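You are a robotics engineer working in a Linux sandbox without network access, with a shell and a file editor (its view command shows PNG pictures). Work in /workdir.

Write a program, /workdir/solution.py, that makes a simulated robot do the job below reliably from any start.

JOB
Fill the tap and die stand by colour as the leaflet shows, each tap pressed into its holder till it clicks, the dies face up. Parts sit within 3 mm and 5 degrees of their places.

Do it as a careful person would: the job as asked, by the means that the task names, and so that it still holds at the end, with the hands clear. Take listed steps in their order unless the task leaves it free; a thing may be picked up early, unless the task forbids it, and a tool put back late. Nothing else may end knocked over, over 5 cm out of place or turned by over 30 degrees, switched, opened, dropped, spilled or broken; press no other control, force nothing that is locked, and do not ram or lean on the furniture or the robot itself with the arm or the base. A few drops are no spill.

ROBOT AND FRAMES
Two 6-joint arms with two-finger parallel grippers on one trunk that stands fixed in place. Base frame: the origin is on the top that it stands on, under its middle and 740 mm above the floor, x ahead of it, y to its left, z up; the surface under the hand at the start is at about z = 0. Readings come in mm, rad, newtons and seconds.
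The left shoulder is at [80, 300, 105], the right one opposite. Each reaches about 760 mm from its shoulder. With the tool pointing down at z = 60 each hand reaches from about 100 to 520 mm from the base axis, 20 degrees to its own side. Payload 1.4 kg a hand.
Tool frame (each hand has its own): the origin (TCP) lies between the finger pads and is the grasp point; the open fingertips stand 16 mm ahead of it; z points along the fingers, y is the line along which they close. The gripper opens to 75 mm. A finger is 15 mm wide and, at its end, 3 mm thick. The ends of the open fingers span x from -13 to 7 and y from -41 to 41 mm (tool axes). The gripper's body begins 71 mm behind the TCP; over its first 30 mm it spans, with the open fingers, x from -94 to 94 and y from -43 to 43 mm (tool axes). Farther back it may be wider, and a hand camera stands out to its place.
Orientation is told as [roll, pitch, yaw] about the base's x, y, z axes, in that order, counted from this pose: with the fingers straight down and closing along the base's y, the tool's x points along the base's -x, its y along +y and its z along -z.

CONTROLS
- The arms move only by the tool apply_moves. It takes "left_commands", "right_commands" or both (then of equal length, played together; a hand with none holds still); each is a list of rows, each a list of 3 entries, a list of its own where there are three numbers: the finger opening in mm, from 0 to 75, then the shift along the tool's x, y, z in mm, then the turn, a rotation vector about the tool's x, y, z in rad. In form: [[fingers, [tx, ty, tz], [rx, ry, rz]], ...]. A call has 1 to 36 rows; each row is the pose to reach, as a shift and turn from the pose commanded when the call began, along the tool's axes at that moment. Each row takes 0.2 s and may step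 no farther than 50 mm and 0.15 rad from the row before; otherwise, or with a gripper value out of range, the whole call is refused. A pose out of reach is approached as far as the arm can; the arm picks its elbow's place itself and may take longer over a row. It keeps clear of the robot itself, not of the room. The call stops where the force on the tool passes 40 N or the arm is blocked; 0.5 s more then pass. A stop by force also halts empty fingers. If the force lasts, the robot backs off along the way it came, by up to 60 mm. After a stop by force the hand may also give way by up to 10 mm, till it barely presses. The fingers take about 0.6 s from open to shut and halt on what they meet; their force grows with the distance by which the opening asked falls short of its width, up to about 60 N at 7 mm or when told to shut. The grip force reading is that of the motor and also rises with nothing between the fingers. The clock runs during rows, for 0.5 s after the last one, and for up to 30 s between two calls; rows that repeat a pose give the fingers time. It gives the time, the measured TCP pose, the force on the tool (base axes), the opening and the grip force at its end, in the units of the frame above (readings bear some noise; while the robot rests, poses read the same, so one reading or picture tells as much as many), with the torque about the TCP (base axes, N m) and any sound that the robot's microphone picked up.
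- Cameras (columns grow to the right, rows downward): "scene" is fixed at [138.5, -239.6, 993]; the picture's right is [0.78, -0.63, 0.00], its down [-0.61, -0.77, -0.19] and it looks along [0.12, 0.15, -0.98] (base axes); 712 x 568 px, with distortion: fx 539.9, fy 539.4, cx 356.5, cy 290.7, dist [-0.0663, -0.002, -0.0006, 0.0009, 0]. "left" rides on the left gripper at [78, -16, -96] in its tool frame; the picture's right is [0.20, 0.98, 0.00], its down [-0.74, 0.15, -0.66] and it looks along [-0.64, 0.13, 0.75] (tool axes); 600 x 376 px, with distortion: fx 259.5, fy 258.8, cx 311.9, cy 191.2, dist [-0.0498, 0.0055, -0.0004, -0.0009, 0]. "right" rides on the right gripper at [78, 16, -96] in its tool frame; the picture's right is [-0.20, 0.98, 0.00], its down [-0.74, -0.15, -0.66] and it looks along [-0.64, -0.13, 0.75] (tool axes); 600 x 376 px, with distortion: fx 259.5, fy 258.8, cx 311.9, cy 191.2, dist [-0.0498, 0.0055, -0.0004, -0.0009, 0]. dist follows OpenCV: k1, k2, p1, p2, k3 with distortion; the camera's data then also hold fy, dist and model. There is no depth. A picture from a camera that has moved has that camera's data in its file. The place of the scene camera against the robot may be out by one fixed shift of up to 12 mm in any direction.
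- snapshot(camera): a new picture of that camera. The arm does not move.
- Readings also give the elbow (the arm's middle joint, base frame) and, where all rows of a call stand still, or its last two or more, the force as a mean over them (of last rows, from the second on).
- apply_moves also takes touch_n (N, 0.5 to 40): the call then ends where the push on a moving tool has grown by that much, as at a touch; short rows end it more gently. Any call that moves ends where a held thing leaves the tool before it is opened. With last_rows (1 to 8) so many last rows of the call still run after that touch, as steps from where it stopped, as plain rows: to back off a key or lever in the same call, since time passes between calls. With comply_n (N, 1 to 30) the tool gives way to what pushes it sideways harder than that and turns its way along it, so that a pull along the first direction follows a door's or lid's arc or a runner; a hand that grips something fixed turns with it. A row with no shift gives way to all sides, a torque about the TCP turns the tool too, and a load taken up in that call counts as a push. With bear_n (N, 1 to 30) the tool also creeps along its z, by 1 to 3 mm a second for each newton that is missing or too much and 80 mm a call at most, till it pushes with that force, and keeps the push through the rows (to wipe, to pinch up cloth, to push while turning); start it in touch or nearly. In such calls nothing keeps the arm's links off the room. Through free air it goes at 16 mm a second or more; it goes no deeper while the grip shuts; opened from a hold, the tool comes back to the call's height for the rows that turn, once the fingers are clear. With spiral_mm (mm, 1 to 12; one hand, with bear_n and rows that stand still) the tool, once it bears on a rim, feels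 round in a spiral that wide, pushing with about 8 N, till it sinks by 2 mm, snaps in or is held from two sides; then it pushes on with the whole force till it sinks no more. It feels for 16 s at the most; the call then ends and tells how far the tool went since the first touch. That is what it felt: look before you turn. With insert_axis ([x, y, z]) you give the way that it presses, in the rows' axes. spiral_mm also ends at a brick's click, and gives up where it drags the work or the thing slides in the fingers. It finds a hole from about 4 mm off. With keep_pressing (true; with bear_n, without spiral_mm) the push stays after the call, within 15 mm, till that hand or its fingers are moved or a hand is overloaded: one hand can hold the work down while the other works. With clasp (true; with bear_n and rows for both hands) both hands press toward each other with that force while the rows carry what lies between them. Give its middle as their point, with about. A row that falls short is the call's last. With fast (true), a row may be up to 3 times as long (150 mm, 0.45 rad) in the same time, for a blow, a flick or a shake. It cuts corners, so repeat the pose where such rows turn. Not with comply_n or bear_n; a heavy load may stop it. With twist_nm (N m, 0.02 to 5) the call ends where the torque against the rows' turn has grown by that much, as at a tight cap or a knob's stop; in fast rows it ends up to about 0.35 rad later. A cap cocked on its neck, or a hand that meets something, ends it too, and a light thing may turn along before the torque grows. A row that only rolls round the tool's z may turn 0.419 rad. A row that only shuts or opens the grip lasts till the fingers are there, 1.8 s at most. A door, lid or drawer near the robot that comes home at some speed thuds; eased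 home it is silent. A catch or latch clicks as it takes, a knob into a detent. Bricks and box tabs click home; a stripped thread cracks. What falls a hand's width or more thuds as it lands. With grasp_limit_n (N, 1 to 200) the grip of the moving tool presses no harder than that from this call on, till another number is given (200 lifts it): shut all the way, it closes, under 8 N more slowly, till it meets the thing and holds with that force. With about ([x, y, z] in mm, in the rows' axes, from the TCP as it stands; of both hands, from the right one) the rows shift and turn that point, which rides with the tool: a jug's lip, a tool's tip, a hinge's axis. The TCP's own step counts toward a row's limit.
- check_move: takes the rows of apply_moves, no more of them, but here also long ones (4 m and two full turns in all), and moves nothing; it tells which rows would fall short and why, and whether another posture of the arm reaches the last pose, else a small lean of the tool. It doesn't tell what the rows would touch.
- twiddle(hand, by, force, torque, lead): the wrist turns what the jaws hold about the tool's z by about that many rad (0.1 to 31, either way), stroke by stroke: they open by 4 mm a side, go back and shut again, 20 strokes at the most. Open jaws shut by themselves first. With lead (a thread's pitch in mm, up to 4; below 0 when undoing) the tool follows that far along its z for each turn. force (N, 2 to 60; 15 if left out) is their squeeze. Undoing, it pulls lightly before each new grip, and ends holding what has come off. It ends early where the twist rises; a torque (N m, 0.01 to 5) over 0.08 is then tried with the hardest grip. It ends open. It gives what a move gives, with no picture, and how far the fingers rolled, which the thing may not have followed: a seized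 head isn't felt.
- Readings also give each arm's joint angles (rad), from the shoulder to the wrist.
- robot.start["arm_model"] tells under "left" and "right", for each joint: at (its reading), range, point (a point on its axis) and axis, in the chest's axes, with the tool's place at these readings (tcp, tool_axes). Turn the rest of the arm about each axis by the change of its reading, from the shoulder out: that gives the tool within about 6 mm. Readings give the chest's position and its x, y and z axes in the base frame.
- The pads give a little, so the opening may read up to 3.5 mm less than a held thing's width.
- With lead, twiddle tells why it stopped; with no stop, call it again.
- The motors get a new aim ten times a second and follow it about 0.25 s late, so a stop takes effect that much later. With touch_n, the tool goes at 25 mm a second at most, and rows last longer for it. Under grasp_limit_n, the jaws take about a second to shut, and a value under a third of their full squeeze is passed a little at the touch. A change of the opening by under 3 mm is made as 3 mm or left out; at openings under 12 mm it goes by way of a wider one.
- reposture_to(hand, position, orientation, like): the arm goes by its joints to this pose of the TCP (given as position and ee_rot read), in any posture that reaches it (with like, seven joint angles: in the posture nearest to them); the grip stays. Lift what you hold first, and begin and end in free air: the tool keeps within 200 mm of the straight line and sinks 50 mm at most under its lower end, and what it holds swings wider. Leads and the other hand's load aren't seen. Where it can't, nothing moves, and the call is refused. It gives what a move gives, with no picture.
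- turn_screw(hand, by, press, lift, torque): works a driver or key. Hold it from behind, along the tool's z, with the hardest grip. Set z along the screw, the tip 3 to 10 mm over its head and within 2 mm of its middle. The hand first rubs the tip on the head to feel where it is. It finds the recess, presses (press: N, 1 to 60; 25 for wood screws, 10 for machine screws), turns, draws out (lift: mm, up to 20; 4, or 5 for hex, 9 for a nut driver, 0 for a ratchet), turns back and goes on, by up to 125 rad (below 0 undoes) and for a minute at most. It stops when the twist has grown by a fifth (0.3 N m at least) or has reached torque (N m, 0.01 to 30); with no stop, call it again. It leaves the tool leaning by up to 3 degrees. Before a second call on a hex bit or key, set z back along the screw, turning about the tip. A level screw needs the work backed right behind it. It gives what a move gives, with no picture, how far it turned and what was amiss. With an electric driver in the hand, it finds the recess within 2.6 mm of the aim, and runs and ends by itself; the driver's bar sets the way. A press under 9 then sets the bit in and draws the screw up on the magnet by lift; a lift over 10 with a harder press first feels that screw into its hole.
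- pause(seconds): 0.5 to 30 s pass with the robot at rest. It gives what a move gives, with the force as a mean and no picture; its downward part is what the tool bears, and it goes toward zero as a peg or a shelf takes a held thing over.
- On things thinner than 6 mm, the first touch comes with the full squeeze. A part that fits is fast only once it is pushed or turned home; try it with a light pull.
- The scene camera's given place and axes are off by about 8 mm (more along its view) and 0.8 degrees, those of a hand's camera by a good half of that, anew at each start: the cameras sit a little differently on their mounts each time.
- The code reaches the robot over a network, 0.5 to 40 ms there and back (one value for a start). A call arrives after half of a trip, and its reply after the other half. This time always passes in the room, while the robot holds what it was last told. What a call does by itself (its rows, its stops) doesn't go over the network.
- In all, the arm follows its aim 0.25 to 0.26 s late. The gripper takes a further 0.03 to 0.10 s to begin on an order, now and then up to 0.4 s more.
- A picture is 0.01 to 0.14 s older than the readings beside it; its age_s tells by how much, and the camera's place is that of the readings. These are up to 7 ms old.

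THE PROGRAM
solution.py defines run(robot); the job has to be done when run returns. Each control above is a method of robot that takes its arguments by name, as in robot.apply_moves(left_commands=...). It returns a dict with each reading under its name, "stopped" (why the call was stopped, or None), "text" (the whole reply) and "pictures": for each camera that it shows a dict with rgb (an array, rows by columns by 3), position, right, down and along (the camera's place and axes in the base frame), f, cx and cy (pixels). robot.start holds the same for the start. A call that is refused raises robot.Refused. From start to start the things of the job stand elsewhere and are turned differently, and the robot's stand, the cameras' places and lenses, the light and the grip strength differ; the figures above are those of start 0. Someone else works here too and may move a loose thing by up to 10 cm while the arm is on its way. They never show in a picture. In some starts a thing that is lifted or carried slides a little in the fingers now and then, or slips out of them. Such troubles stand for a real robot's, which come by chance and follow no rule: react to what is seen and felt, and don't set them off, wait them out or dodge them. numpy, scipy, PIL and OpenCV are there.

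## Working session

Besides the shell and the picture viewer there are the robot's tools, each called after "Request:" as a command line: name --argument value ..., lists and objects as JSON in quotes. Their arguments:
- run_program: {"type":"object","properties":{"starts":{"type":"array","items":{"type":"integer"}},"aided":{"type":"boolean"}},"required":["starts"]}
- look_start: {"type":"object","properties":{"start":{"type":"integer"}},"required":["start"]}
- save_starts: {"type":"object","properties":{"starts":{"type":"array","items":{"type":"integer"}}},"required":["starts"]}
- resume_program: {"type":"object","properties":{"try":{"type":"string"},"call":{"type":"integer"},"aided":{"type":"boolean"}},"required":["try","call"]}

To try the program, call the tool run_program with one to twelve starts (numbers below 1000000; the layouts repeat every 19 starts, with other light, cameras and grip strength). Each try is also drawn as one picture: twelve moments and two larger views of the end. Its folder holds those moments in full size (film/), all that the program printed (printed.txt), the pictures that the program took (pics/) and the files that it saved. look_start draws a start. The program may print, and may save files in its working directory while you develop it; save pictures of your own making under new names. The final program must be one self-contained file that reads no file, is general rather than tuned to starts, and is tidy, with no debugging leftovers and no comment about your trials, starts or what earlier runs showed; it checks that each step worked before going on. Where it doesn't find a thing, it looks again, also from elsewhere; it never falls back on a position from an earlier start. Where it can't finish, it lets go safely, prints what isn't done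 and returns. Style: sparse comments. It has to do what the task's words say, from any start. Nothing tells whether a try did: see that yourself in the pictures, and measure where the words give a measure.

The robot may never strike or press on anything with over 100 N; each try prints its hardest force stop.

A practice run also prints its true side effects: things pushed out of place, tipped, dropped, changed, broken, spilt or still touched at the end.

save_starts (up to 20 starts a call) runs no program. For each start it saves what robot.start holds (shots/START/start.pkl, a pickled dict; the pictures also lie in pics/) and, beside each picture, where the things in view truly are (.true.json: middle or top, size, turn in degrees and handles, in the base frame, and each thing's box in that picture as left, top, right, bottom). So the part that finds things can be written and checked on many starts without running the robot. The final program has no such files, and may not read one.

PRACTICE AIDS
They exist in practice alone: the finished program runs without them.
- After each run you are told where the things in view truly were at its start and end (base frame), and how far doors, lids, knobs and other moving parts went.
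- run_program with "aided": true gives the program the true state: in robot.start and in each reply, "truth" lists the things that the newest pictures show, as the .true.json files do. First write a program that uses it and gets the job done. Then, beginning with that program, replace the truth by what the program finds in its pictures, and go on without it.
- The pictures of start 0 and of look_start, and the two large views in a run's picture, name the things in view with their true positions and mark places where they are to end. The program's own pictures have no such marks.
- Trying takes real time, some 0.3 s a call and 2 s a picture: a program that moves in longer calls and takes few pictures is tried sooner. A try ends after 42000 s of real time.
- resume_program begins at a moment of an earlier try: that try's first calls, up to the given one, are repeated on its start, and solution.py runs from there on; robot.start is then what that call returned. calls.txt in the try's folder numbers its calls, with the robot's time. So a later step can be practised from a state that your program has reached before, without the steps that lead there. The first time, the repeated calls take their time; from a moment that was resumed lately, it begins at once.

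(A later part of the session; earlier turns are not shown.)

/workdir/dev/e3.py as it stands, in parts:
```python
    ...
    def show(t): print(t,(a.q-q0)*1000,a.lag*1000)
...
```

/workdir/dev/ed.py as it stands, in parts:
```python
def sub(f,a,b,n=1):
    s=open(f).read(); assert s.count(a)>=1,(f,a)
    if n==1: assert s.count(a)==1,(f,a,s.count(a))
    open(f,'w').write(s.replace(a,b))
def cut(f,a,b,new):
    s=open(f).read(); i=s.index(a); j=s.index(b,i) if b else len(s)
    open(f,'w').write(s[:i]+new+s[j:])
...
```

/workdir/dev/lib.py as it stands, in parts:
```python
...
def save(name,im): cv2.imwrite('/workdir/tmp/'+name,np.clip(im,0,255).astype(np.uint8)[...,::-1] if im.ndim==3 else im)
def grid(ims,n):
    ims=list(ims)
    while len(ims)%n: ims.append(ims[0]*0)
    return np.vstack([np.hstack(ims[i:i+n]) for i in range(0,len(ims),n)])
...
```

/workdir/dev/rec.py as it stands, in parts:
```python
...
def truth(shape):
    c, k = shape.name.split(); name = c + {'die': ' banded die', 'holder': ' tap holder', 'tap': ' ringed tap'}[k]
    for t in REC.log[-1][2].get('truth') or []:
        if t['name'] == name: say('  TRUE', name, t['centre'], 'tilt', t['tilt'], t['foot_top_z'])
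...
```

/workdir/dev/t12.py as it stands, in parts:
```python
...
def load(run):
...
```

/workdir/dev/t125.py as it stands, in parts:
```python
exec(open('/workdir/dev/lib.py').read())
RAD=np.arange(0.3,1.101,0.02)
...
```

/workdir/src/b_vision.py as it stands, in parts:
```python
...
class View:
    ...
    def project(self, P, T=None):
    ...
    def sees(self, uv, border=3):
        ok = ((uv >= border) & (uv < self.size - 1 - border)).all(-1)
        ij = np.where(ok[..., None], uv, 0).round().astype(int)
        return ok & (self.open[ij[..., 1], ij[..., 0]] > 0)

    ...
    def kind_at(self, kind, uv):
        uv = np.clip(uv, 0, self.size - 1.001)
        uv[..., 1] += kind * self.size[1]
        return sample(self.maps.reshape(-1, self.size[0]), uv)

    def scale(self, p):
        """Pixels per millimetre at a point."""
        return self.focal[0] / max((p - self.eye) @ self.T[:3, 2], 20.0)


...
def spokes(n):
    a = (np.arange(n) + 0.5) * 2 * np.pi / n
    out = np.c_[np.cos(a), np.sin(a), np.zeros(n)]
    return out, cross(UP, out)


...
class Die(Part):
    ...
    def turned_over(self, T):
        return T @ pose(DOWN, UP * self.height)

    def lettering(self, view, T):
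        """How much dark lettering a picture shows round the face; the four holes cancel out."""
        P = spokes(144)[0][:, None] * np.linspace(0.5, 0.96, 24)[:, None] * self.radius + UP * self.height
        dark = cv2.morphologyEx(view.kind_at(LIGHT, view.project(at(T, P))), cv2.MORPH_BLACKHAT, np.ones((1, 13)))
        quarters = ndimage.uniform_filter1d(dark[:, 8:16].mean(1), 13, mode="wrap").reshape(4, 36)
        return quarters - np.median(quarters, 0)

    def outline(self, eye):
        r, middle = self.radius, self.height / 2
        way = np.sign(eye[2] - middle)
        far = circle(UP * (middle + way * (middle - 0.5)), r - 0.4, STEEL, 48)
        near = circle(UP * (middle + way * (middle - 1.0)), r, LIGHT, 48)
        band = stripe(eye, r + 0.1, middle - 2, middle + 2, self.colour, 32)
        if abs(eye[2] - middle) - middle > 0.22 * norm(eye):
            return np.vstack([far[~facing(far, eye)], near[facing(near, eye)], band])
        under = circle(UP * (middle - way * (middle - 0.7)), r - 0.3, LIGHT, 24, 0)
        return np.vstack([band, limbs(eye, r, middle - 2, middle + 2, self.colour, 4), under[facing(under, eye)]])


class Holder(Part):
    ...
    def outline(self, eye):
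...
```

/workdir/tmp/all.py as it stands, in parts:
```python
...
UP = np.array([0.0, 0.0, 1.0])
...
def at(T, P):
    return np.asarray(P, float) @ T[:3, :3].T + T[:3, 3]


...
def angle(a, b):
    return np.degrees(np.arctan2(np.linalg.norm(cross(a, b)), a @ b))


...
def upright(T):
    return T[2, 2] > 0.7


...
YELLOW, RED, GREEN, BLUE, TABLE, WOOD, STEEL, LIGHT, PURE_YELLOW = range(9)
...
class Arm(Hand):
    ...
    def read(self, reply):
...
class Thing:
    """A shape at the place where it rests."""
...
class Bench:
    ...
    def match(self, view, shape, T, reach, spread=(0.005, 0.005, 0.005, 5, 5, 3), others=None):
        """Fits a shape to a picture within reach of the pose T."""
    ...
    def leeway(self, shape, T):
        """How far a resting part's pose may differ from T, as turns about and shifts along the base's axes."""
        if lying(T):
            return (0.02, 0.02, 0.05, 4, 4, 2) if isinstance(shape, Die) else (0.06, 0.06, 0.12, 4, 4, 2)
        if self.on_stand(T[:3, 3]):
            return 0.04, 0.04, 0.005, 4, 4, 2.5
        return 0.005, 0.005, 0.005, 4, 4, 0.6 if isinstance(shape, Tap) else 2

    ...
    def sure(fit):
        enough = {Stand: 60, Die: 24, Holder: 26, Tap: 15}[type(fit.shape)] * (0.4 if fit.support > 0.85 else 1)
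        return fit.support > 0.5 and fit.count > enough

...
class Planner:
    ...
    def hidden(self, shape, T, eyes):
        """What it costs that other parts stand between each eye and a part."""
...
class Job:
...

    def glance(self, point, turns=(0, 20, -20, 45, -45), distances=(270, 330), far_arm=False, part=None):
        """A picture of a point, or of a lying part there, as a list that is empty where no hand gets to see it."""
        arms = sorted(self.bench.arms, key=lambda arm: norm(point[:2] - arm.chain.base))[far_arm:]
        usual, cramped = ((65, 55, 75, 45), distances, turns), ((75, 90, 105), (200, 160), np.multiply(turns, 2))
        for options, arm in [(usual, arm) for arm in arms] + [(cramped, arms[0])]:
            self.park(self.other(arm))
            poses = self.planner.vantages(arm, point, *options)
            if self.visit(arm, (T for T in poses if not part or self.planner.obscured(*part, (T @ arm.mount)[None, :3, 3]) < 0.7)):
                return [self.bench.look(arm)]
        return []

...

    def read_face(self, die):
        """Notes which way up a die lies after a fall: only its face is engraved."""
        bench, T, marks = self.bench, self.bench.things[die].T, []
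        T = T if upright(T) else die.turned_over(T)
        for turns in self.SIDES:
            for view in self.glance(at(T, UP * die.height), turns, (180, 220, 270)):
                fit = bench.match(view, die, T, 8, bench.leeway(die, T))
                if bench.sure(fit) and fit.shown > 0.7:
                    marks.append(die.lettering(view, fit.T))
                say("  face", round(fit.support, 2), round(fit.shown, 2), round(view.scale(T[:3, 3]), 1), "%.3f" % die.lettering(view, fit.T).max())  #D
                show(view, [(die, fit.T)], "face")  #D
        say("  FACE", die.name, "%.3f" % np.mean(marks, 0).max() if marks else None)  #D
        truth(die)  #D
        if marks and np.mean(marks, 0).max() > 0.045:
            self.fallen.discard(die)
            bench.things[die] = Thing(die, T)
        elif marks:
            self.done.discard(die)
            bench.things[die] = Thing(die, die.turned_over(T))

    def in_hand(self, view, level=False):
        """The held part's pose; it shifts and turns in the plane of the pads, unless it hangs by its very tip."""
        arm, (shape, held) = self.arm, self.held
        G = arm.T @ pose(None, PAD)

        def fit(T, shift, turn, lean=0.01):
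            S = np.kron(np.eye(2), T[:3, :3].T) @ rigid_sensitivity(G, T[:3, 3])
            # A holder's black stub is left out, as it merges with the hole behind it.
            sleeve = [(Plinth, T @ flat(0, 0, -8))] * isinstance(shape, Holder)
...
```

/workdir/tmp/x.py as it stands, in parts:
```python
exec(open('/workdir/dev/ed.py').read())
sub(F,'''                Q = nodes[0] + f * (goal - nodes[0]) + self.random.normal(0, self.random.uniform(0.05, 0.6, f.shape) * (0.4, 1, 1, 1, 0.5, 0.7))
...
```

```bash
cd /workdir && export OMP_NUM_THREADS=1 OPENBLAS_NUM_THREADS=1 && cat dev/lib.py && cat > dev/t126.py <<'E'
exec(open('/workdir/dev/lib.py').read())
D=[]
for f in sorted(glob.glob('/workdir/runs/069_start*/polar.pkl')):
    for d in pickle.load(open(f,'rb')): d['run']=f.split('/')[-2]; D.append(d)
ims=[]
for run in sorted({d['run'] for d in D}):
    for sl in (65,50,40):
        L=[d for d in D if d['run']==run and d['colour']==0 and d['slope']==sl]
        if not L: ims.append(np.zeros_like(ims[-1])); continue
        d=L[0]; m=d['maps'][LIGHT].T; m=(m-np.median(m[15:28]))*250+170
        im=cv2.resize(m,None,fx=3,fy=2.5,interpolation=cv2.INTER_CUBIC).clip(0,255).astype(np.uint8); im=np.ascontiguousarray(np.repeat(im[...,None],3,2))
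        cv2.putText(im,'%s %d s%.1f el%.2f sup%.2f'%(d['run'][-3:],d['n'],d['scale'],d['el'],d['support']),(5,12),0,0.4,(255,0,0),1); ims.append(im)
save('a.png',grid(ims,3))
E
python3 dev/t126.py
```

```text
import glob,pickle,json,os,sys,time
_src=''.join(open(f).read() for f in sorted(glob.glob('/workdir/src/[a-z]_*.py')))
open('/workdir/tmp/all.py','w').write(_src)
exec(compile(_src,'/workdir/tmp/all.py','exec'))
exec(open('/workdir/dev/rec.py').read())
np.set_printoptions(precision=2,suppress=True,linewidth=170)
def save(name,im): cv2.imwrite('/workdir/tmp/'+name,np.clip(im,0,255).astype(np.uint8)[...,::-1] if im.ndim==3 else im)
def grid(ims,n):
    ims=list(ims)
    while len(ims)%n: ims.append(ims[0]*0)
    return np.vstack([np.hstack(ims[i:i+n]) for i in range(0,len(ims),n)])
def overlay(view,items,centre=None,w=130,h=110,s=4,others=()):
    if centre is None: x=y=0; w,h=view.size
    else:
        c=view.project(centre); x=int(np.clip(c[0]-w//2,0,view.size[0]-w)); y=int(np.clip(c[1]-h//2,0,view.size[1]-h))
    im=cv2.resize((view.rgb[y:y+h,x:x+w]/np.float32(256))*(0.6+0.4*view.open[y:y+h,x:x+w,None]).astype(np.float32),None,fx=s,fy=s,interpolation=cv2.INTER_CUBIC).clip(0,255).astype(np.uint8)
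    for shape,T in items:
        rows=exposed(view,shape,T,others)[0]
        if not len(rows): continue
        for p in view.project(at(T,rows[:,:3])):
            cv2.circle(im,tuple((((p-[x,y]+.5)*s-.5)*16).astype(int).tolist()),20 if s>1 else 12,(255,0,255),-1,cv2.LINE_AA,4)
    return im[::-1,::-1] if view.size[1]<400 else im
class Replay:
    class Refused(Exception): pass
    def __init__(s,run):
        s.log=pickle.load(open(glob.glob(f'/workdir/runs/{run}/log.pkl')[0],'rb')); s.start=s.log[0][2]; s.i=0
    def __getattr__(s,name):
        def call(**kw):
            s.i+=1; assert s.log[s.i][0]==name,(s.i,name,s.log[s.i][0]); return s.log[s.i][2]
        return call
TRUTH=pickle.load(open('/workdir/tmp/truth.pkl','rb'))
def tname(shape):
    c,k=shape.name.split(); return c+{'die':' banded die','holder':' tap holder','tap':' ringed tap'}[k]
def topmap(b):
    im=np.repeat(np.clip(255-b.ground.top*1.5,0,255)[...,None],3,2).astype(np.uint8).copy()
    im=cv2.resize(im,None,fx=2,fy=2,interpolation=cv2.INTER_NEAREST)
    for s,t in b.things.items():
        p=((t.T[:2,3]-b.ground.grid[0,0])/2.5).astype(int); cv2.circle(im,(int(p[1]),int(p[0])),int(s.radius/2.5),[(220,200,0),(255,0,0),(0,170,0),(0,0,255)][s.colour],1)
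    return im[::-1,::-1]Traceback (most recent call last):
  File "/workdir/dev/t126.py", line 9, in <module>
    if not L: ims.append(np.zeros_like(ims[-1])); continue
                                       ~~~^^^^
IndexError: list index out of range
```

View /workdir/tmp/a.png

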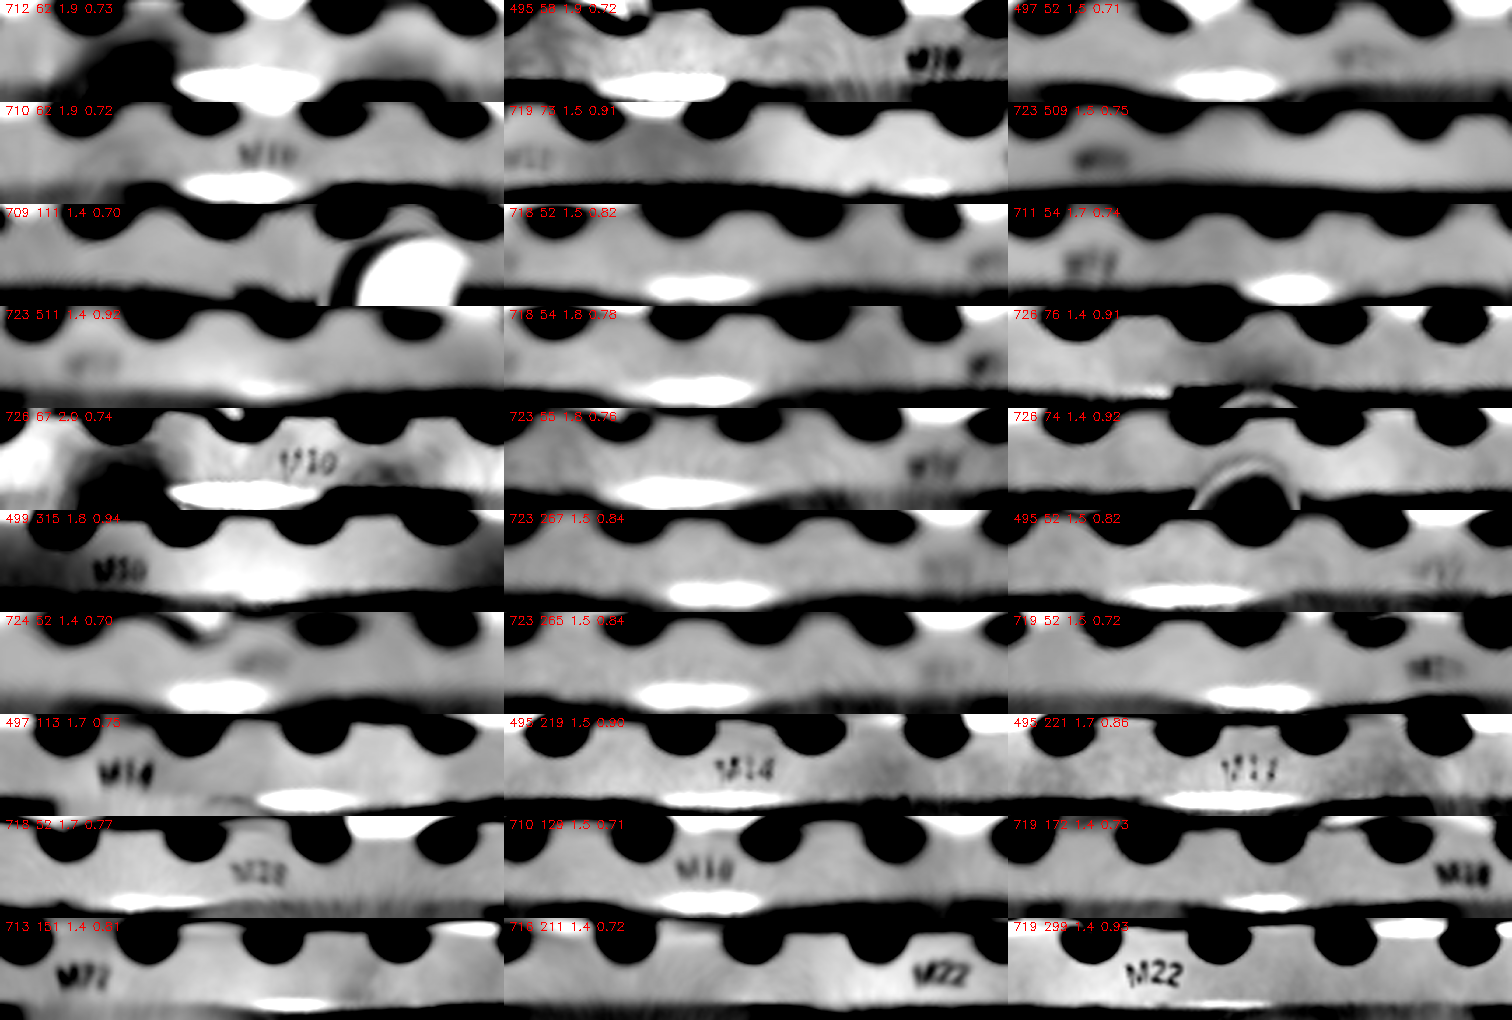

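```bash
cd /workdir && export OMP_NUM_THREADS=1 OPENBLAS_NUM_THREADS=1 && sed -i 's/np.zeros_like(ims\[-1\])/np.zeros((102,432,3),np.uint8)/' dev/t126.py && python3 dev/t126.py
```

```text
(no output)
```

View /workdir/tmp/a.png

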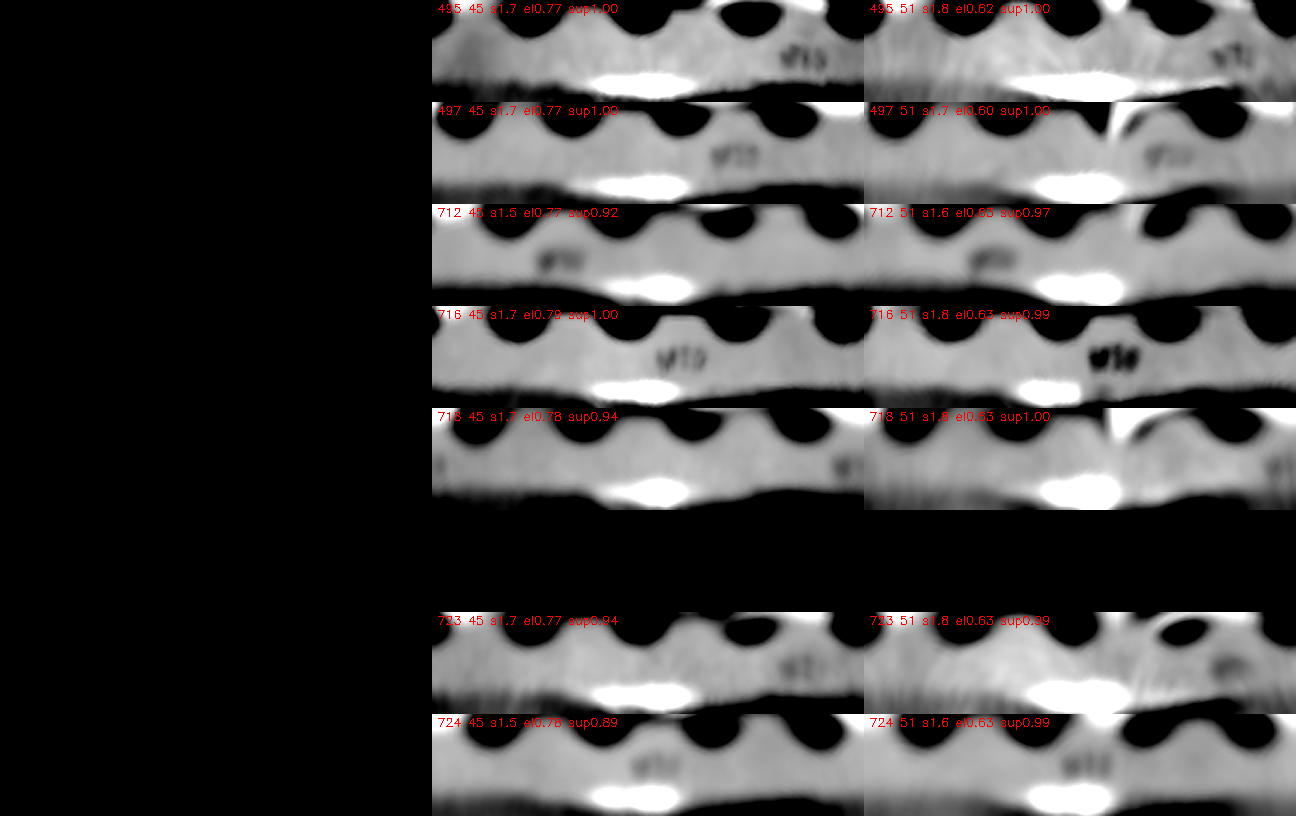

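```bash
cd /workdir && export OMP_NUM_THREADS=1 OPENBLAS_NUM_THREADS=1 && cat > dev/t127.py <<'E'
exec(open('/workdir/dev/lib.py').read())
import collections
D=pickle.load(open('/workdir/tmp/polar.pkl','rb'))
for f in sorted(glob.glob('/workdir/runs/069_start*/polar.pkl')):
    for d in pickle.load(open(f,'rb')): d['run']=f.split('/')[-2]; D.append(d)
RAD=np.arange(0.3,1.101,0.02)
print(collections.Counter((d['colour'],d.get('slope')) for d in D))
A=(np.arange(144)+.5)*2*np.pi/144
def aligned(d):
    L=d['maps'][LIGHT]
    ph=np.angle((L[:,4:10].mean(1)*np.exp(4j*A)).sum())/4   # bright: between holes
    k=ph/(2*np.pi/144)-0.5
    idx=(np.arange(144)-17.5+k)
    M=ndimage.map_coordinates(L,np.meshgrid(idx,np.arange(41),indexing='ij'),order=1,mode='grid-wrap')
    return M.reshape(4,36,41)
if __name__=='__main__':
    ims=[]
    for c in range(4):
        S=[];N=[]
        for d in D:
            if d['colour']==c and d['up'] and d['sees'].all() and d['support']>0.85:
                M=aligned(d); s=M[:,12:24,18:26].mean((1,2))-np.r_['1',M[:,3:8,18:26],M[:,28:33,18:26]].mean((1,2))
                j=s.argmin(); M=M-np.median(M[:,:,18:26]); S.append(M[j]); N+= [M[i] for i in range(4) if i!=j]
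        S,N=np.array(S),np.array(N)
        for m in (np.median(S,0),np.median(N,0),np.median(S,0)-np.median(N,0)):
            ims.append(cv2.resize((m.T*500+170).clip(0,255).astype(np.uint8),None,fx=7,fy=5,interpolation=cv2.INTER_NEAREST))
        d_=np.median(S,0)-np.median(N,0)
        print(c,len(S),'radial',(d_[12:24].mean(0)*100).round().astype(int)[10:36],'\n ang',(d_[:,18:26].mean(1)*100).round().astype(int))
    save('a.png',grid(ims,3))
E
python3 dev/t127.py
```

```text
Counter({(3, None): 91, (1, None): 74, (0, None): 68, (2, None): 58, (0, 40): 31, (1, 50): 24, (1, 40): 24, (1, 65): 23, (0, 50): 21})
0 101 radial [  0  -1  -2  -3  -4  -7 -10 -13 -17 -19 -21 -22 -22 -21 -20 -18 -14 -11  -8  -5  -3  -2  -2  -3  -4  -4] 
 ang [  5   5   5   5   5   4   2   0  -3  -8 -14 -20 -22 -23 -24 -22 -19 -18 -20 -19 -18 -18 -19 -18 -17 -13 -10  -8  -7  -7  -8  -8  -8  -8  -7  -7]
1 121 radial [  0   0   0   0  -1  -2  -4  -8 -11 -13 -14 -14 -15 -15 -14 -10  -4   1   4   7  11  18  26  34  38  42] 
 ang [  2   3   3   4   4   4   5   5   2  -6 -13 -16 -16 -18 -18 -14  -8  -8 -13 -12  -7  -8 -15 -20 -18 -10  -3   0   2   2   3   4   4   4   4   4]
2 32 radial [ -2  -2  -2  -3  -4  -7 -13 -18 -25 -27 -27 -28 -29 -29 -28 -22 -13  -5   0   2   7  19  40  62  73  79] 
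 ang [  3   4   4   4   3   2   1   0  -2 -12 -25 -27 -24 -25 -28 -25 -17 -18 -33 -33 -23 -22 -35 -41 -38 -23 -10  -5  -3  -3  -2  -1  -1   0  -2  -2]
3 30 radial [  3   3   3   3   4   4   0  -8 -19 -23 -20 -16 -16 -19 -25 -25 -16  -6   1   6   8   8   7   8  11  14] 
 ang [  1   0   0   2   2   3   2   1  -2  -9 -26 -32 -20 -27 -34 -27 -10 -16 -26 -24 -14  -9 -17 -20 -17  -2   6   8   8  11  10   8   8   6   5   4]
```

View /workdir/tmp/a.png

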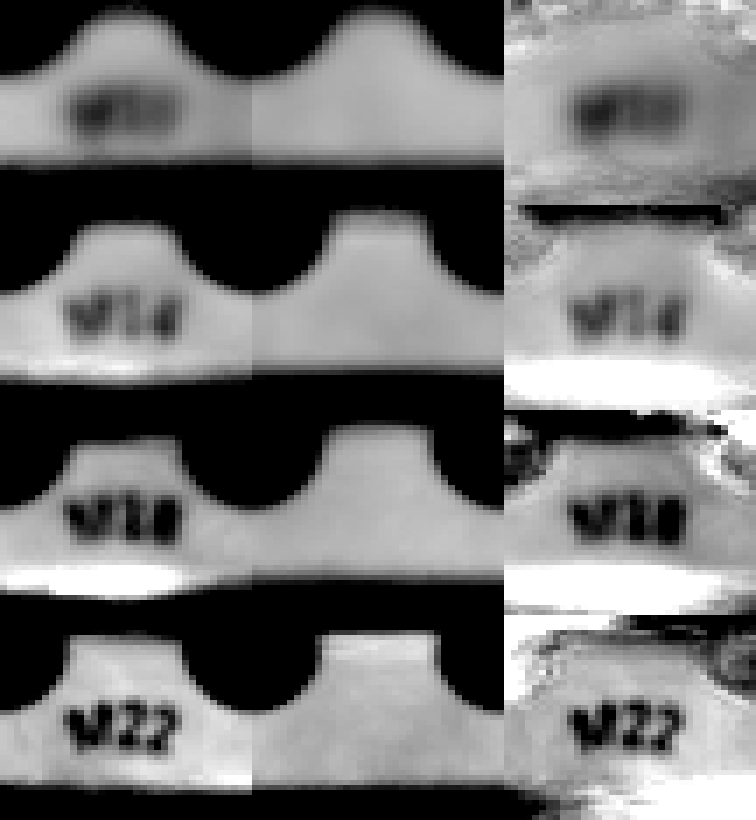

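```bash
cd /workdir && export OMP_NUM_THREADS=1 OPENBLAS_NUM_THREADS=1 && cat > dev/t128.py <<'E'
__name__='x'
exec(open('/workdir/dev/t127.py').read())
def parts(M):
    c=M[:,10:26,18:26].mean((1,2))
    return c,np.array([M[:,4:8,20:27].mean((1,2)),M[:,28:32,20:27].mean((1,2)),M[:,14:22,11:15].mean((1,2)),M[:,11:25,28:31].mean((1,2))])
def old(d):
    L=d['maps'][LIGHT][:,10:34]
    dark=cv2.morphologyEx(np.ascontiguousarray(L),cv2.MORPH_BLACKHAT,np.ones((1,13)))
    q=ndimage.uniform_filter1d(dark[:,8:16].mean(1),13,mode='wrap').reshape(4,36); q=(q-np.median(q,0)).ravel()
    j=q.argmax(); q2=np.roll(q,-j)[18:-18]
    return np.array([q[j],q2.max(),0,0])
def f_min(M): c,s=parts(M); return s.min(0)-c
def f_minrel(M): c,s=parts(M-np.median(M,0)); return s.min(0)-c
def f_pair(M): c,s=parts(M); return np.minimum(s[:2].mean(0),s[2:].mean(0))-c
def f_pairrel(M): c,s=parts(M-np.median(M,0)); return np.minimum(s[:2].mean(0),s[2:].mean(0))-c
def f_pairrel2(M): c,s=parts(M); a=s[:2].mean(0)-c; b=s[2:].mean(0)-c; return np.minimum(a-np.median(a),b-np.median(b))
def f_3(M): c,s=parts(M); a=np.array([s[:2].mean(0),s[2],s[3]])-c; return (a-np.median(a,1)[:,None]).min(0)
def f_ang(M): c,s=parts(M); a=s[:2].mean(0)-c; return a-np.median(a)
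def f_2(M): c,s=parts(M); a=np.array([s[:2].mean(0),s[2]])-c; return (a-np.median(a,1)[:,None]).min(0)
for c in range(4):
    L=[d for d in D if d['colour']==c and d['up'] and d['sees'][:,:33].all() and d['support']>0.85 and d['scale']>1.0]
    print('colour',c,len(L))
    for name,f in [('old',None)]+[(k,v) for k,v in globals().items() if k.startswith('f_')]:
        S=np.array([np.sort(old(d) if f is None else f(aligned(d)))[::-1] for d in L])
        print('  %-11s pos'%name,(np.percentile(S[:,0],[0,2,10,25,50])*1000).round(),' neg',(np.percentile(S[:,1],[50,75,90,98,100])*1000).round())
for d in D:
    if not d['up']: print(d['run'],d['n'],old(d)[0].round(3),f_pairrel2(aligned(d)).max().round(3),f_3(aligned(d)).max().round(3),d['support'],d['maps'][STEEL][:,15:30].min().round(2))
E
python3 dev/t128.py
```

```text
Counter({(3, None): 91, (1, None): 74, (0, None): 68, (2, None): 58, (0, 40): 31, (1, 50): 24, (1, 40): 24, (1, 65): 23, (0, 50): 21})
colour 0 101
  old         pos [  5.  10.  23.  49. 102.]  neg [ 6. 10. 14. 21. 30.]
  f_min       pos [-2042.   -43.   -19.     3.    65.]  neg [-28. -16.  -6.   4.  15.]
  f_minrel    pos [-881.  -84.  -20.   16.   56.]  neg [-33. -23. -17.  -7.  12.]
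  f_pair      pos [-1127.    39.    58.    99.   146.]  neg [ 1. 10. 20. 35. 46.]
  f_pairrel   pos [ -8.  39.  61.  94. 127.]  neg [-12.  -2.   7.  17.  27.]
  f_pairrel2  pos [  7.  20.  39.  68. 120.]  neg [-5.  4.  9. 15. 23.]
  f_3         pos [-11.  -7.  -1.  14.  66.]  neg [-16.  -8.  -3.   1.   6.]
  f_ang       pos [  7.  66.  97. 121. 156.]  neg [ 7. 15. 35. 46. 67.]
  f_2         pos [ -2.  31.  86. 110. 148.]  neg [-4.  0.  6. 40. 46.]
colour 1 123
  old         pos [ 16.  30.  46.  85. 137.]  neg [ 6. 10. 14. 25. 32.]
  f_min       pos [-80. -36.  10.  71. 130.]  neg [-19.  -9.   3.  25.  56.]
  f_minrel    pos [-84. -57. -11.  35.  87.]  neg [-61. -39. -26. -10.   9.]
  f_pair      pos [ 17.  54.  78. 118. 189.]  neg [12. 25. 34. 56. 65.]
  f_pairrel   pos [  6.  12.  45.  81. 139.]  neg [-28. -13.  -1.  11.  26.]
  f_pairrel2  pos [  3.  21.  51.  95. 161.]  neg [-2.  5. 11. 23. 29.]
  f_3         pos [-36. -23.   9.  44. 101.]  neg [-20.  -8.  -0.   8.  13.]
  f_ang       pos [ 18.  44.  76. 121. 178.]  neg [13. 21. 40. 70. 88.]
  f_2         pos [  2.  18.  43.  67. 130.]  neg [ 2.  9. 19. 53. 61.]
colour 2 43
  old         pos [ 29.  54.  92. 160. 220.]  neg [ 4.  8. 15. 24. 31.]
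  f_min       pos [-59. -30.  38. 137. 197.]  neg [-33. -21. -14.  -6.  -4.]
  f_minrel    pos [-38. -36.  17.  90. 167.]  neg [-64. -37. -21.  -8.  -2.]
  f_pair      pos [ 56.  80. 107. 199. 261.]  neg [-10.   3.  14.  36.  43.]
  f_pairrel   pos [ 32.  48.  67. 155. 226.]  neg [-30. -17.  -2.  10.  39.]
  f_pairrel2  pos [ 30.  44. 100. 197. 262.]  neg [-3.  3.  7.  9. 11.]
  f_3         pos [-38. -36.  39. 105. 206.]  neg [-16.  -8.  -0.   1.   6.]
  f_ang       pos [ 30.  86. 155. 217. 282.]  neg [11. 26. 45. 55. 72.]
  f_2         pos [  3.  37.  88. 149. 220.]  neg [-1.  8. 29. 35. 36.]
colour 3 44
  old         pos [ 78.  84. 141. 205. 268.]  neg [ 6. 11. 23. 36. 41.]
  f_min       pos [-159. -102.  -55.   15.   98.]  neg [-59. -38. -20.  -7.  27.]
  f_minrel    pos [-227. -219.  -89.  -21.   43.]  neg [-100.  -74.  -44.  -39.  -20.]
  f_pair      pos [-46. -32.  43. 145. 193.]  neg [-3. 12. 33. 55. 62.]
  f_pairrel   pos [-56.  -0.  64. 129. 146.]  neg [-43. -23.  -4.   5.  18.]
  f_pairrel2  pos [ -4.   5.  41. 131. 169.]  neg [-5.  2. 28. 37. 48.]
  f_3         pos [-51. -16.  22.  91. 142.]  neg [-44. -23. -10.  -7.   3.]
  f_ang       pos [ 31.  35.  74. 132. 169.]  neg [ 14.  38.  82. 130. 182.]
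  f_2         pos [  0.  10.  57. 104. 146.]  neg [-5. 16. 39. 73. 75.]
068_start726 74 0.079 0.0 -0.008 1 0.0
068_start726 76 0.025 0.002 0.001 1 0.64
068_start726 78 0.144 -0.009 -0.028 1 0.0
```

```bash
cd /workdir && export OMP_NUM_THREADS=1 OPENBLAS_NUM_THREADS=1 && cat > dev/t129.py <<'E'
import io,contextlib
with contextlib.redirect_stdout(io.StringIO()): exec(open('/workdir/dev/t128.py').read())
L=[d for d in D if d['up'] and d['sees'][:,:33].all() and d['support']>0.85 and d['scale']>1.0]
def tile(d,t):
    m=aligned(d).reshape(144,41).T; m=(m-np.median(m[15:28]))*250+170
    im=cv2.resize(m,None,fx=3,fy=2.5,interpolation=cv2.INTER_CUBIC).clip(0,255).astype(np.uint8); im=np.ascontiguousarray(np.repeat(im[...,None],3,2))
    cv2.putText(im,'%s %d c%d s%.1f el%.2f %s'%(d['run'][-3:],d['n'],d['colour'],d['scale'],d['el'],t),(5,12),0,0.4,(255,0,0),1); return im
ims=[tile(d,(f_pair(aligned(d))*1000).round()) for d in sorted(L,key=lambda d:f_pair(aligned(d)).max())[:15]]
ims+=[tile(d,(f_pair(aligned(d))*1000).round()) for d in sorted(L,key=lambda d:-np.sort(f_pair(aligned(d)))[-2])[:9]]
save('a.png',grid(ims,3))
E
python3 dev/t129.py
```

```text
(no output)
```

View /workdir/tmp/a.png

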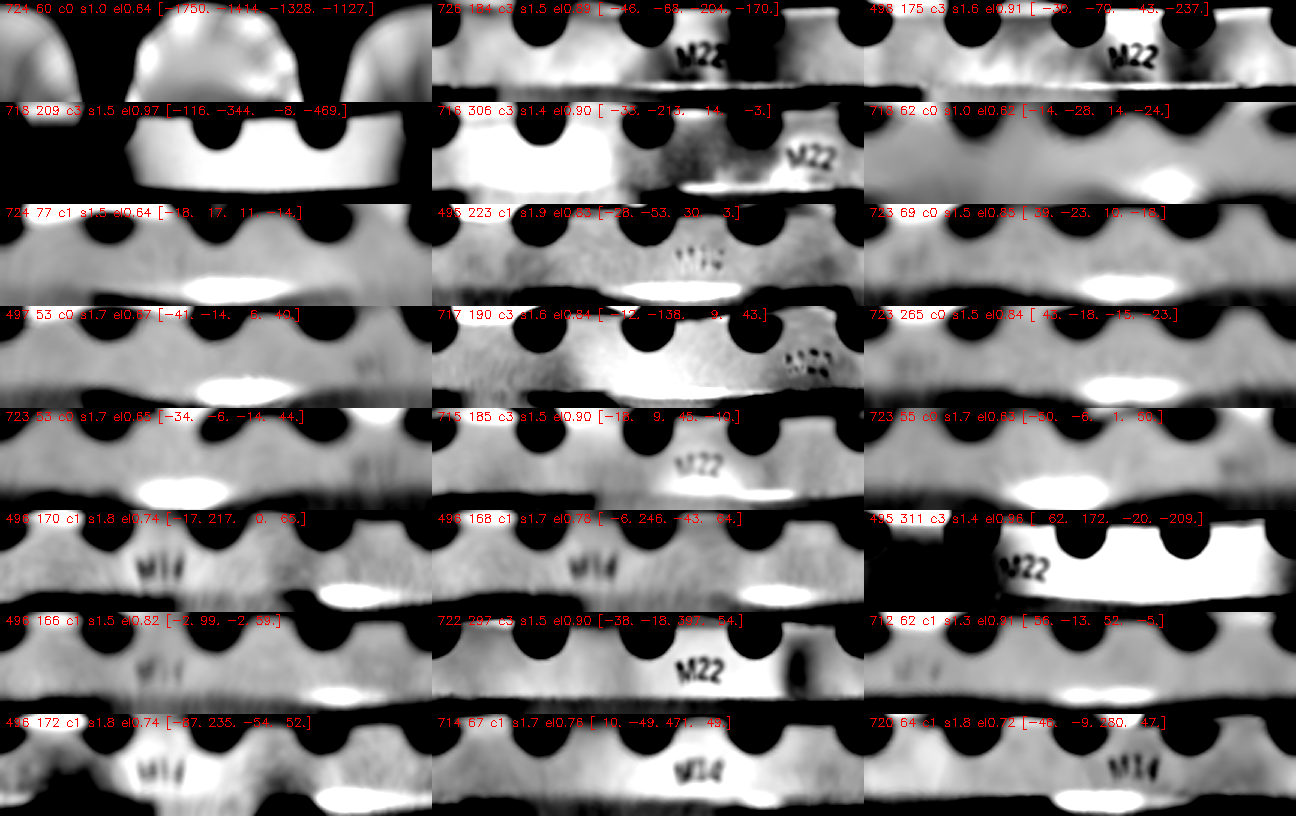

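```bash
cd /workdir && export OMP_NUM_THREADS=1 OPENBLAS_NUM_THREADS=1 && cat > dev/t130.py <<'E'
import io,contextlib
with contextlib.redirect_stdout(io.StringIO()): exec(open('/workdir/dev/t128.py').read())
def bh(M,w=13):
    L=np.ascontiguousarray(M.reshape(144,41)[:,10:34]); dark=cv2.morphologyEx(L,cv2.MORPH_BLACKHAT,np.ones((1,w))).reshape(4,36,24)
    a=dark[:,10:26,8:16].mean((1,2)); return a-np.median(a)
def g_bh(M): return bh(M)
def g_sum(M): return bh(M)+f_pair(M).clip(0)
def g_sum2(M): return bh(M)+f_pair(M).clip(-0.03)
def g_sumrel(M): a=bh(M)+f_pair(M).clip(0); return a-np.median(a)
def g_sumrel2(M): return bh(M)+f_pairrel(M).clip(0)
def g_sumrel3(M): return 2*bh(M)+f_pairrel(M).clip(0)
def g_both(M):
    R=(M-np.median(M,0)).reshape(144,41)[:,10:32]
    d=np.minimum(*[ndimage.grey_closing(R,k,mode='nearest')-R for k in ((25,1),(1,17))]).reshape(4,36,-1)[:,10:26,8:16].mean((1,2)); return d-np.median(d)
def g_ang(M):
    R=(M-np.median(M,0)).reshape(144,41)[:,10:32]
    d=(ndimage.grey_closing(R,(25,1),mode='wrap')-R).reshape(4,36,-1)[:,10:26,8:16].mean((1,2)); return d-np.median(d)
def ok(d): return d['up'] and d['sees'][:,:33].all() and d['support']>0.7 and d['scale']>1.0 and d['maps'][STEEL][:,18:28].min()>0.3
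for c in range(4):
    L=[d for d in D if d['colour']==c and ok(d)]
    print('colour',c,len(L))
    for name,f in [(k,v) for k,v in globals().items() if k.startswith('g_')]:
        S=np.array([np.sort(f(aligned(d)))[::-1] for d in L])
        print('  %-11s pos'%name,(np.percentile(S[:,0],[0,2,10,25,50])*1000).round(),' neg',(np.percentile(S[:,1],[50,75,90,98,100])*1000).round())
print('steel min', np.percentile([d['maps'][STEEL][:,18:28].min() for d in D if 'slope' in d and d['support']>0.7],[0,2,5,10,25,50]))
G=collections.defaultdict(list)
for d in D:
    if 'slope' in d and d['support']>0.7 and d['maps'][STEEL][:,18:28].min()>0.3: G[d['run'],d['colour'],d['side'],d['slope']].append(d)
for name,f in [(k,v) for k,v in globals().items() if k.startswith('g_')]:
    S=np.array([np.sort(f(aligned(dict(maps=np.mean([d['maps'] for d in g],0)))))[::-1] for g in G.values() if len(g)>1])
    print('  groups %-11s pos'%name,(np.percentile(S[:,0],[0,2,10,25,50])*1000).round(),' neg',(np.percentile(S[:,1],[50,75,90,98,100])*1000).round(),len(S))
for sl in (65,50,40):
    S=np.array([np.sort(g_sumrel2(aligned(d)))[::-1] for d in D if d.get('slope')==sl and ok(d) and d['colour']==1]); print(sl,(np.percentile(S[:,0],[0,10,25,50])*1000).round(),(np.percentile(S[:,1],[50,90,100])*1000).round())
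for d in D:
    if not d['up']: print(d['run'],d['n'],g_sumrel2(aligned(d)).max().round(3),d['maps'][STEEL][:,18:28].min().round(2))
E
python3 dev/t130.py
```

```text
colour 0 102
  g_bh        pos [ 0.  4. 11. 33. 82.]  neg [ 2.  5.  7. 10. 11.]
  g_sum       pos [  0.  25.  60. 139. 223.]  neg [ 6. 13. 23. 42. 56.]
  g_sum2      pos [ -1.  25.  60. 139. 223.]  neg [ 2. 13. 23. 42. 56.]
  g_sumrel    pos [  0.  25.  59. 135. 215.]  neg [ 4.  9. 14. 25. 34.]
  g_sumrel2   pos [  0.  11.  75. 132. 203.]  neg [ 3.  6. 11. 22. 37.]
  g_sumrel3   pos [  1.  16.  83. 168. 303.]  neg [ 6. 12. 19. 28. 54.]
  g_both      pos [ 1.  8. 19. 39. 74.]  neg [ 1.  2.  3.  6. 12.]
  g_ang       pos [ 4.  6. 26. 50. 83.]  neg [ 3.  6.  9. 18. 20.]
colour 1 126
  g_bh        pos [ 10.  24.  42.  86. 137.]  neg [ 2.  4.  7. 11. 18.]
  g_sum       pos [ 27.  75. 133. 202. 327.]  neg [12. 25. 36. 65. 74.]
  g_sum2      pos [ 27.  75. 133. 202. 327.]  neg [12. 25. 36. 65. 74.]
  g_sumrel    pos [ 22.  66. 128. 197. 323.]  neg [ 6. 11. 17. 36. 42.]
  g_sumrel2   pos [ 16.  45. 101. 170. 280.]  neg [ 2.  4.  7. 17. 26.]
  g_sumrel3   pos [ 26.  76. 151. 249. 420.]  neg [ 4.  9. 14. 27. 36.]
  g_both      pos [  3.   8.  32.  52. 107.]  neg [1. 2. 4. 7. 9.]
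  g_ang       pos [  1.  15.  33.  63. 116.]  neg [ 4.  8. 15. 27. 36.]
colour 2 32
  g_bh        pos [ 43.  58. 136. 166. 209.]  neg [ 1.  2.  3.  8. 12.]
  g_sum       pos [ 99. 139. 328. 385. 460.]  neg [ 1.  4. 14. 37. 54.]
  g_sum2      pos [ 99. 139. 328. 385. 460.]  neg [-10.   4.  14.  37.  54.]
  g_sumrel    pos [ 99. 139. 328. 384. 460.]  neg [ 1.  2.  7. 15. 20.]
  g_sumrel2   pos [ 75. 110. 315. 367. 425.]  neg [ 1.  2.  5. 23. 41.]
  g_sumrel3   pos [118. 170. 453. 547. 654.]  neg [ 2.  4. 10. 31. 43.]
  g_both      pos [  4.  22.  77. 140. 185.]  neg [1. 1. 2. 3. 3.]
  g_ang       pos [  7.  41.  83. 140. 206.]  neg [ 3.  7. 10. 18. 19.]
colour 3 34
  g_bh        pos [ 72.  96. 131. 203. 257.]  neg [ 1.  3.  4. 22. 24.]
  g_sum       pos [141. 149. 264. 340. 499.]  neg [ 3.  9. 38. 63. 78.]
  g_sum2      pos [141. 149. 264. 340. 499.]  neg [ 2.  9. 38. 63. 78.]
  g_sumrel    pos [137. 145. 257. 340. 492.]  neg [ 2.  4. 19. 43. 51.]
  g_sumrel2   pos [118. 125. 269. 330. 428.]  neg [ 1.  3.  4. 22. 24.]
  g_sumrel3   pos [201. 217. 400. 526. 691.]  neg [ 2.  5.  7. 45. 48.]
  g_both      pos [ 14.  17.  50.  92. 163.]  neg [ 2.  4.  6. 16. 25.]
  g_ang       pos [ 11.  23.  37.  94. 149.]  neg [ 5. 10. 27. 58. 78.]
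steel min [0.   0.36 0.68 0.88 0.94 0.99]
  groups g_bh        pos [  2.   7.  35.  61. 108.]  neg [ 2.  4.  5.  8. 10.] 41
  groups g_sum       pos [  5.  65. 116. 159. 265.]  neg [15. 22. 28. 37. 43.] 41
  groups g_sum2      pos [  5.  65. 116. 159. 265.]  neg [15. 22. 28. 37. 43.] 41
  groups g_sumrel    pos [  5.  61. 115. 159. 265.]  neg [ 7. 11. 14. 17. 20.] 41
  groups g_sumrel2   pos [  2.  80. 119. 150. 225.]  neg [ 2.  4.  5. 13. 23.] 41
  groups g_sumrel3   pos [  4.  86. 154. 214. 333.]  neg [ 4.  8. 10. 21. 23.] 41
  groups g_both      pos [ 3. 18. 35. 56. 75.]  neg [0. 1. 2. 2. 3.] 41
  groups g_ang       pos [ 9. 10. 47. 67. 98.]  neg [ 3.  5.  6. 11. 12.] 41
65 [ 74. 116. 159. 236.] [ 2.  9. 15.]
50 [144. 162. 174. 240.] [ 1.  8. 11.]
40 [ 16.  79. 114. 245.] [2. 6. 8.]
068_start726 74 0.021 0.0
068_start726 76 0.031 1.0
068_start726 78 0.116 0.0
```

```bash
cd /workdir && export OMP_NUM_THREADS=1 OPENBLAS_NUM_THREADS=1 && cat > /tmp/p.py <<'E'
exec(open('/workdir/dev/ed.py').read())
cut(B,'    def lettering(self, view, T):','    def outline(self, eye):\n        r, middle','''    def unrolled(self, view, T):
        """The brightness of its upper end by angle and radius, as a list that is empty where a piece of it is hidden."""
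        uv = view.project(at(T, spokes(144)[0][:, None] * np.linspace(0.38, 0.96, 30)[:, None] * self.radius + UP * self.height))
        return [view.kind_at(LIGHT, uv)] if view.sees(uv).all() and view.kind_at(STEEL, uv[:, 14:24]).min() > 0.3 else []

    @staticmethod
    def lettering(end):
        """How plainly an unrolled end shows lettering midway between two of its four holes: as strokes, or as a dark patch."""
        midway = np.angle(end[:, :6].mean(1) @ np.exp(1j * np.pi / 18 * np.arange(144))) * 18 / np.pi
        end = np.roll(end, round(17.5 - midway), 0)
        dark = cv2.morphologyEx(end[:, 6:], cv2.MORPH_BLACKHAT, np.ones((1, 13))).reshape(4, 36, -1)
        Q = end.reshape(4, 36, -1) - np.median(end.reshape(4, 36, -1), 0)
        areas = dark[:, 10:26, 8:16], Q[:, 10:26, 14:22], Q[:, np.r_[4:8, 28:32], 16:23], Q[:, 13:23, np.r_[8:11, 24:27]]
        strokes, patch, beside, across = (area.mean((1, 2)) for area in areas)
        return (strokes - np.median(strokes) + (np.minimum(beside, across) - patch).clip(0)).max()

''')
cut(G,'    def read_face(self, die):','    def in_hand(','''    def read_face(self, die):
        """Notes which way up a die lies after a fall: only its face is engraved. A doubtful one is read again after each move."""
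        bench, T, ends = self.bench, self.bench.things[die].T, []
        T = T if upright(T) else die.turned_over(T)
        for turns in self.SIDES:
            for view in self.glance(at(T, UP * die.height), turns, (165, 200, 250), (52, 62, 72, 45)):
                fit = bench.match(view, die, T, 8, bench.leeway(die, T))
                if bench.sure(fit):
                    ends += die.unrolled(view, fit.T)
                say("  face", round(fit.support, 2), round(fit.shown, 2), round(view.scale(T[:3, 3]), 1), ["%.3f" % die.lettering(e) for e in die.unrolled(view, fit.T)])  #D
                show(view, [(die, fit.T)], "face")  #D
        say("  FACE", die.name, "%.3f" % die.lettering(np.mean(ends, 0)) if ends else None)  #D
        truth(die)  #D
        if ends:
            lettering = die.lettering(np.mean(ends, 0))
            bench.things[die] = Thing(die, T if lettering > 0.045 else die.turned_over(T))
            if lettering <= 0.045:
                self.done.discard(die)
            elif lettering > 0.09 and len(ends) > 1:
                self.fallen.discard(die)

''')
sub(G,'''    def glance(self, point, turns=(0, 20, -20, 45, -45), distances=(270, 330), far_arm=False, part=None):''','''    def glance(self, point, turns=(0, 20, -20, 45, -45), distances=(270, 330), slopes=(65, 55, 75, 45), far_arm=False, part=None):''')
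sub(G,'usual, cramped = ((65, 55, 75, 45), distances, turns),','usual, cramped = (slopes, distances, turns),')
E
python3 /tmp/p.py && cat > dev/t131.py <<'E'
import io,contextlib
with contextlib.redirect_stdout(io.StringIO()): exec(open('/workdir/dev/t128.py').read())
def ok(d): return d['up'] and d['sees'][:,4:34].all() and d['support']>0.5 and d['scale']>1.15 and d['maps'][STEEL][:,18:28].min()>0.3
import inspect
src=open(B if isinstance(globals().get('B'),str) else '/workdir/src/b_vision.py').read(); i=src.index('    def lettering(end)'); j=src.index('    def outline',i)
import textwrap; exec(textwrap.dedent(src[i:j]).replace('.clip(0)).max()','.clip(0))'))
for c in range(4):
    L=[d for d in D if d['colour']==c and ok(d)]
    S=np.array([np.sort(lettering(d['maps'][LIGHT][:,4:34]))[::-1] for d in L])
    print(c,len(L),'pos',(np.percentile(S[:,0],[0,2,10,25,50])*1000).round(),' neg',(np.percentile(S[:,1],[50,75,90,98,100])*1000).round())
E
python3 dev/t131.py
```

```text
0 98 pos [ 51.  57.  78. 137. 215.]  neg [ 3.  6. 11. 23. 37.]
1 123 pos [ 17.  48. 104. 172. 286.]  neg [ 2.  5.  7. 17. 19.]
2 32 pos [ 73. 104. 314. 372. 429.]  neg [ 1.  2.  5. 18. 30.]
3 33 pos [129. 130. 274. 351. 433.]  neg [ 1.  2.  4. 23. 25.]
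```

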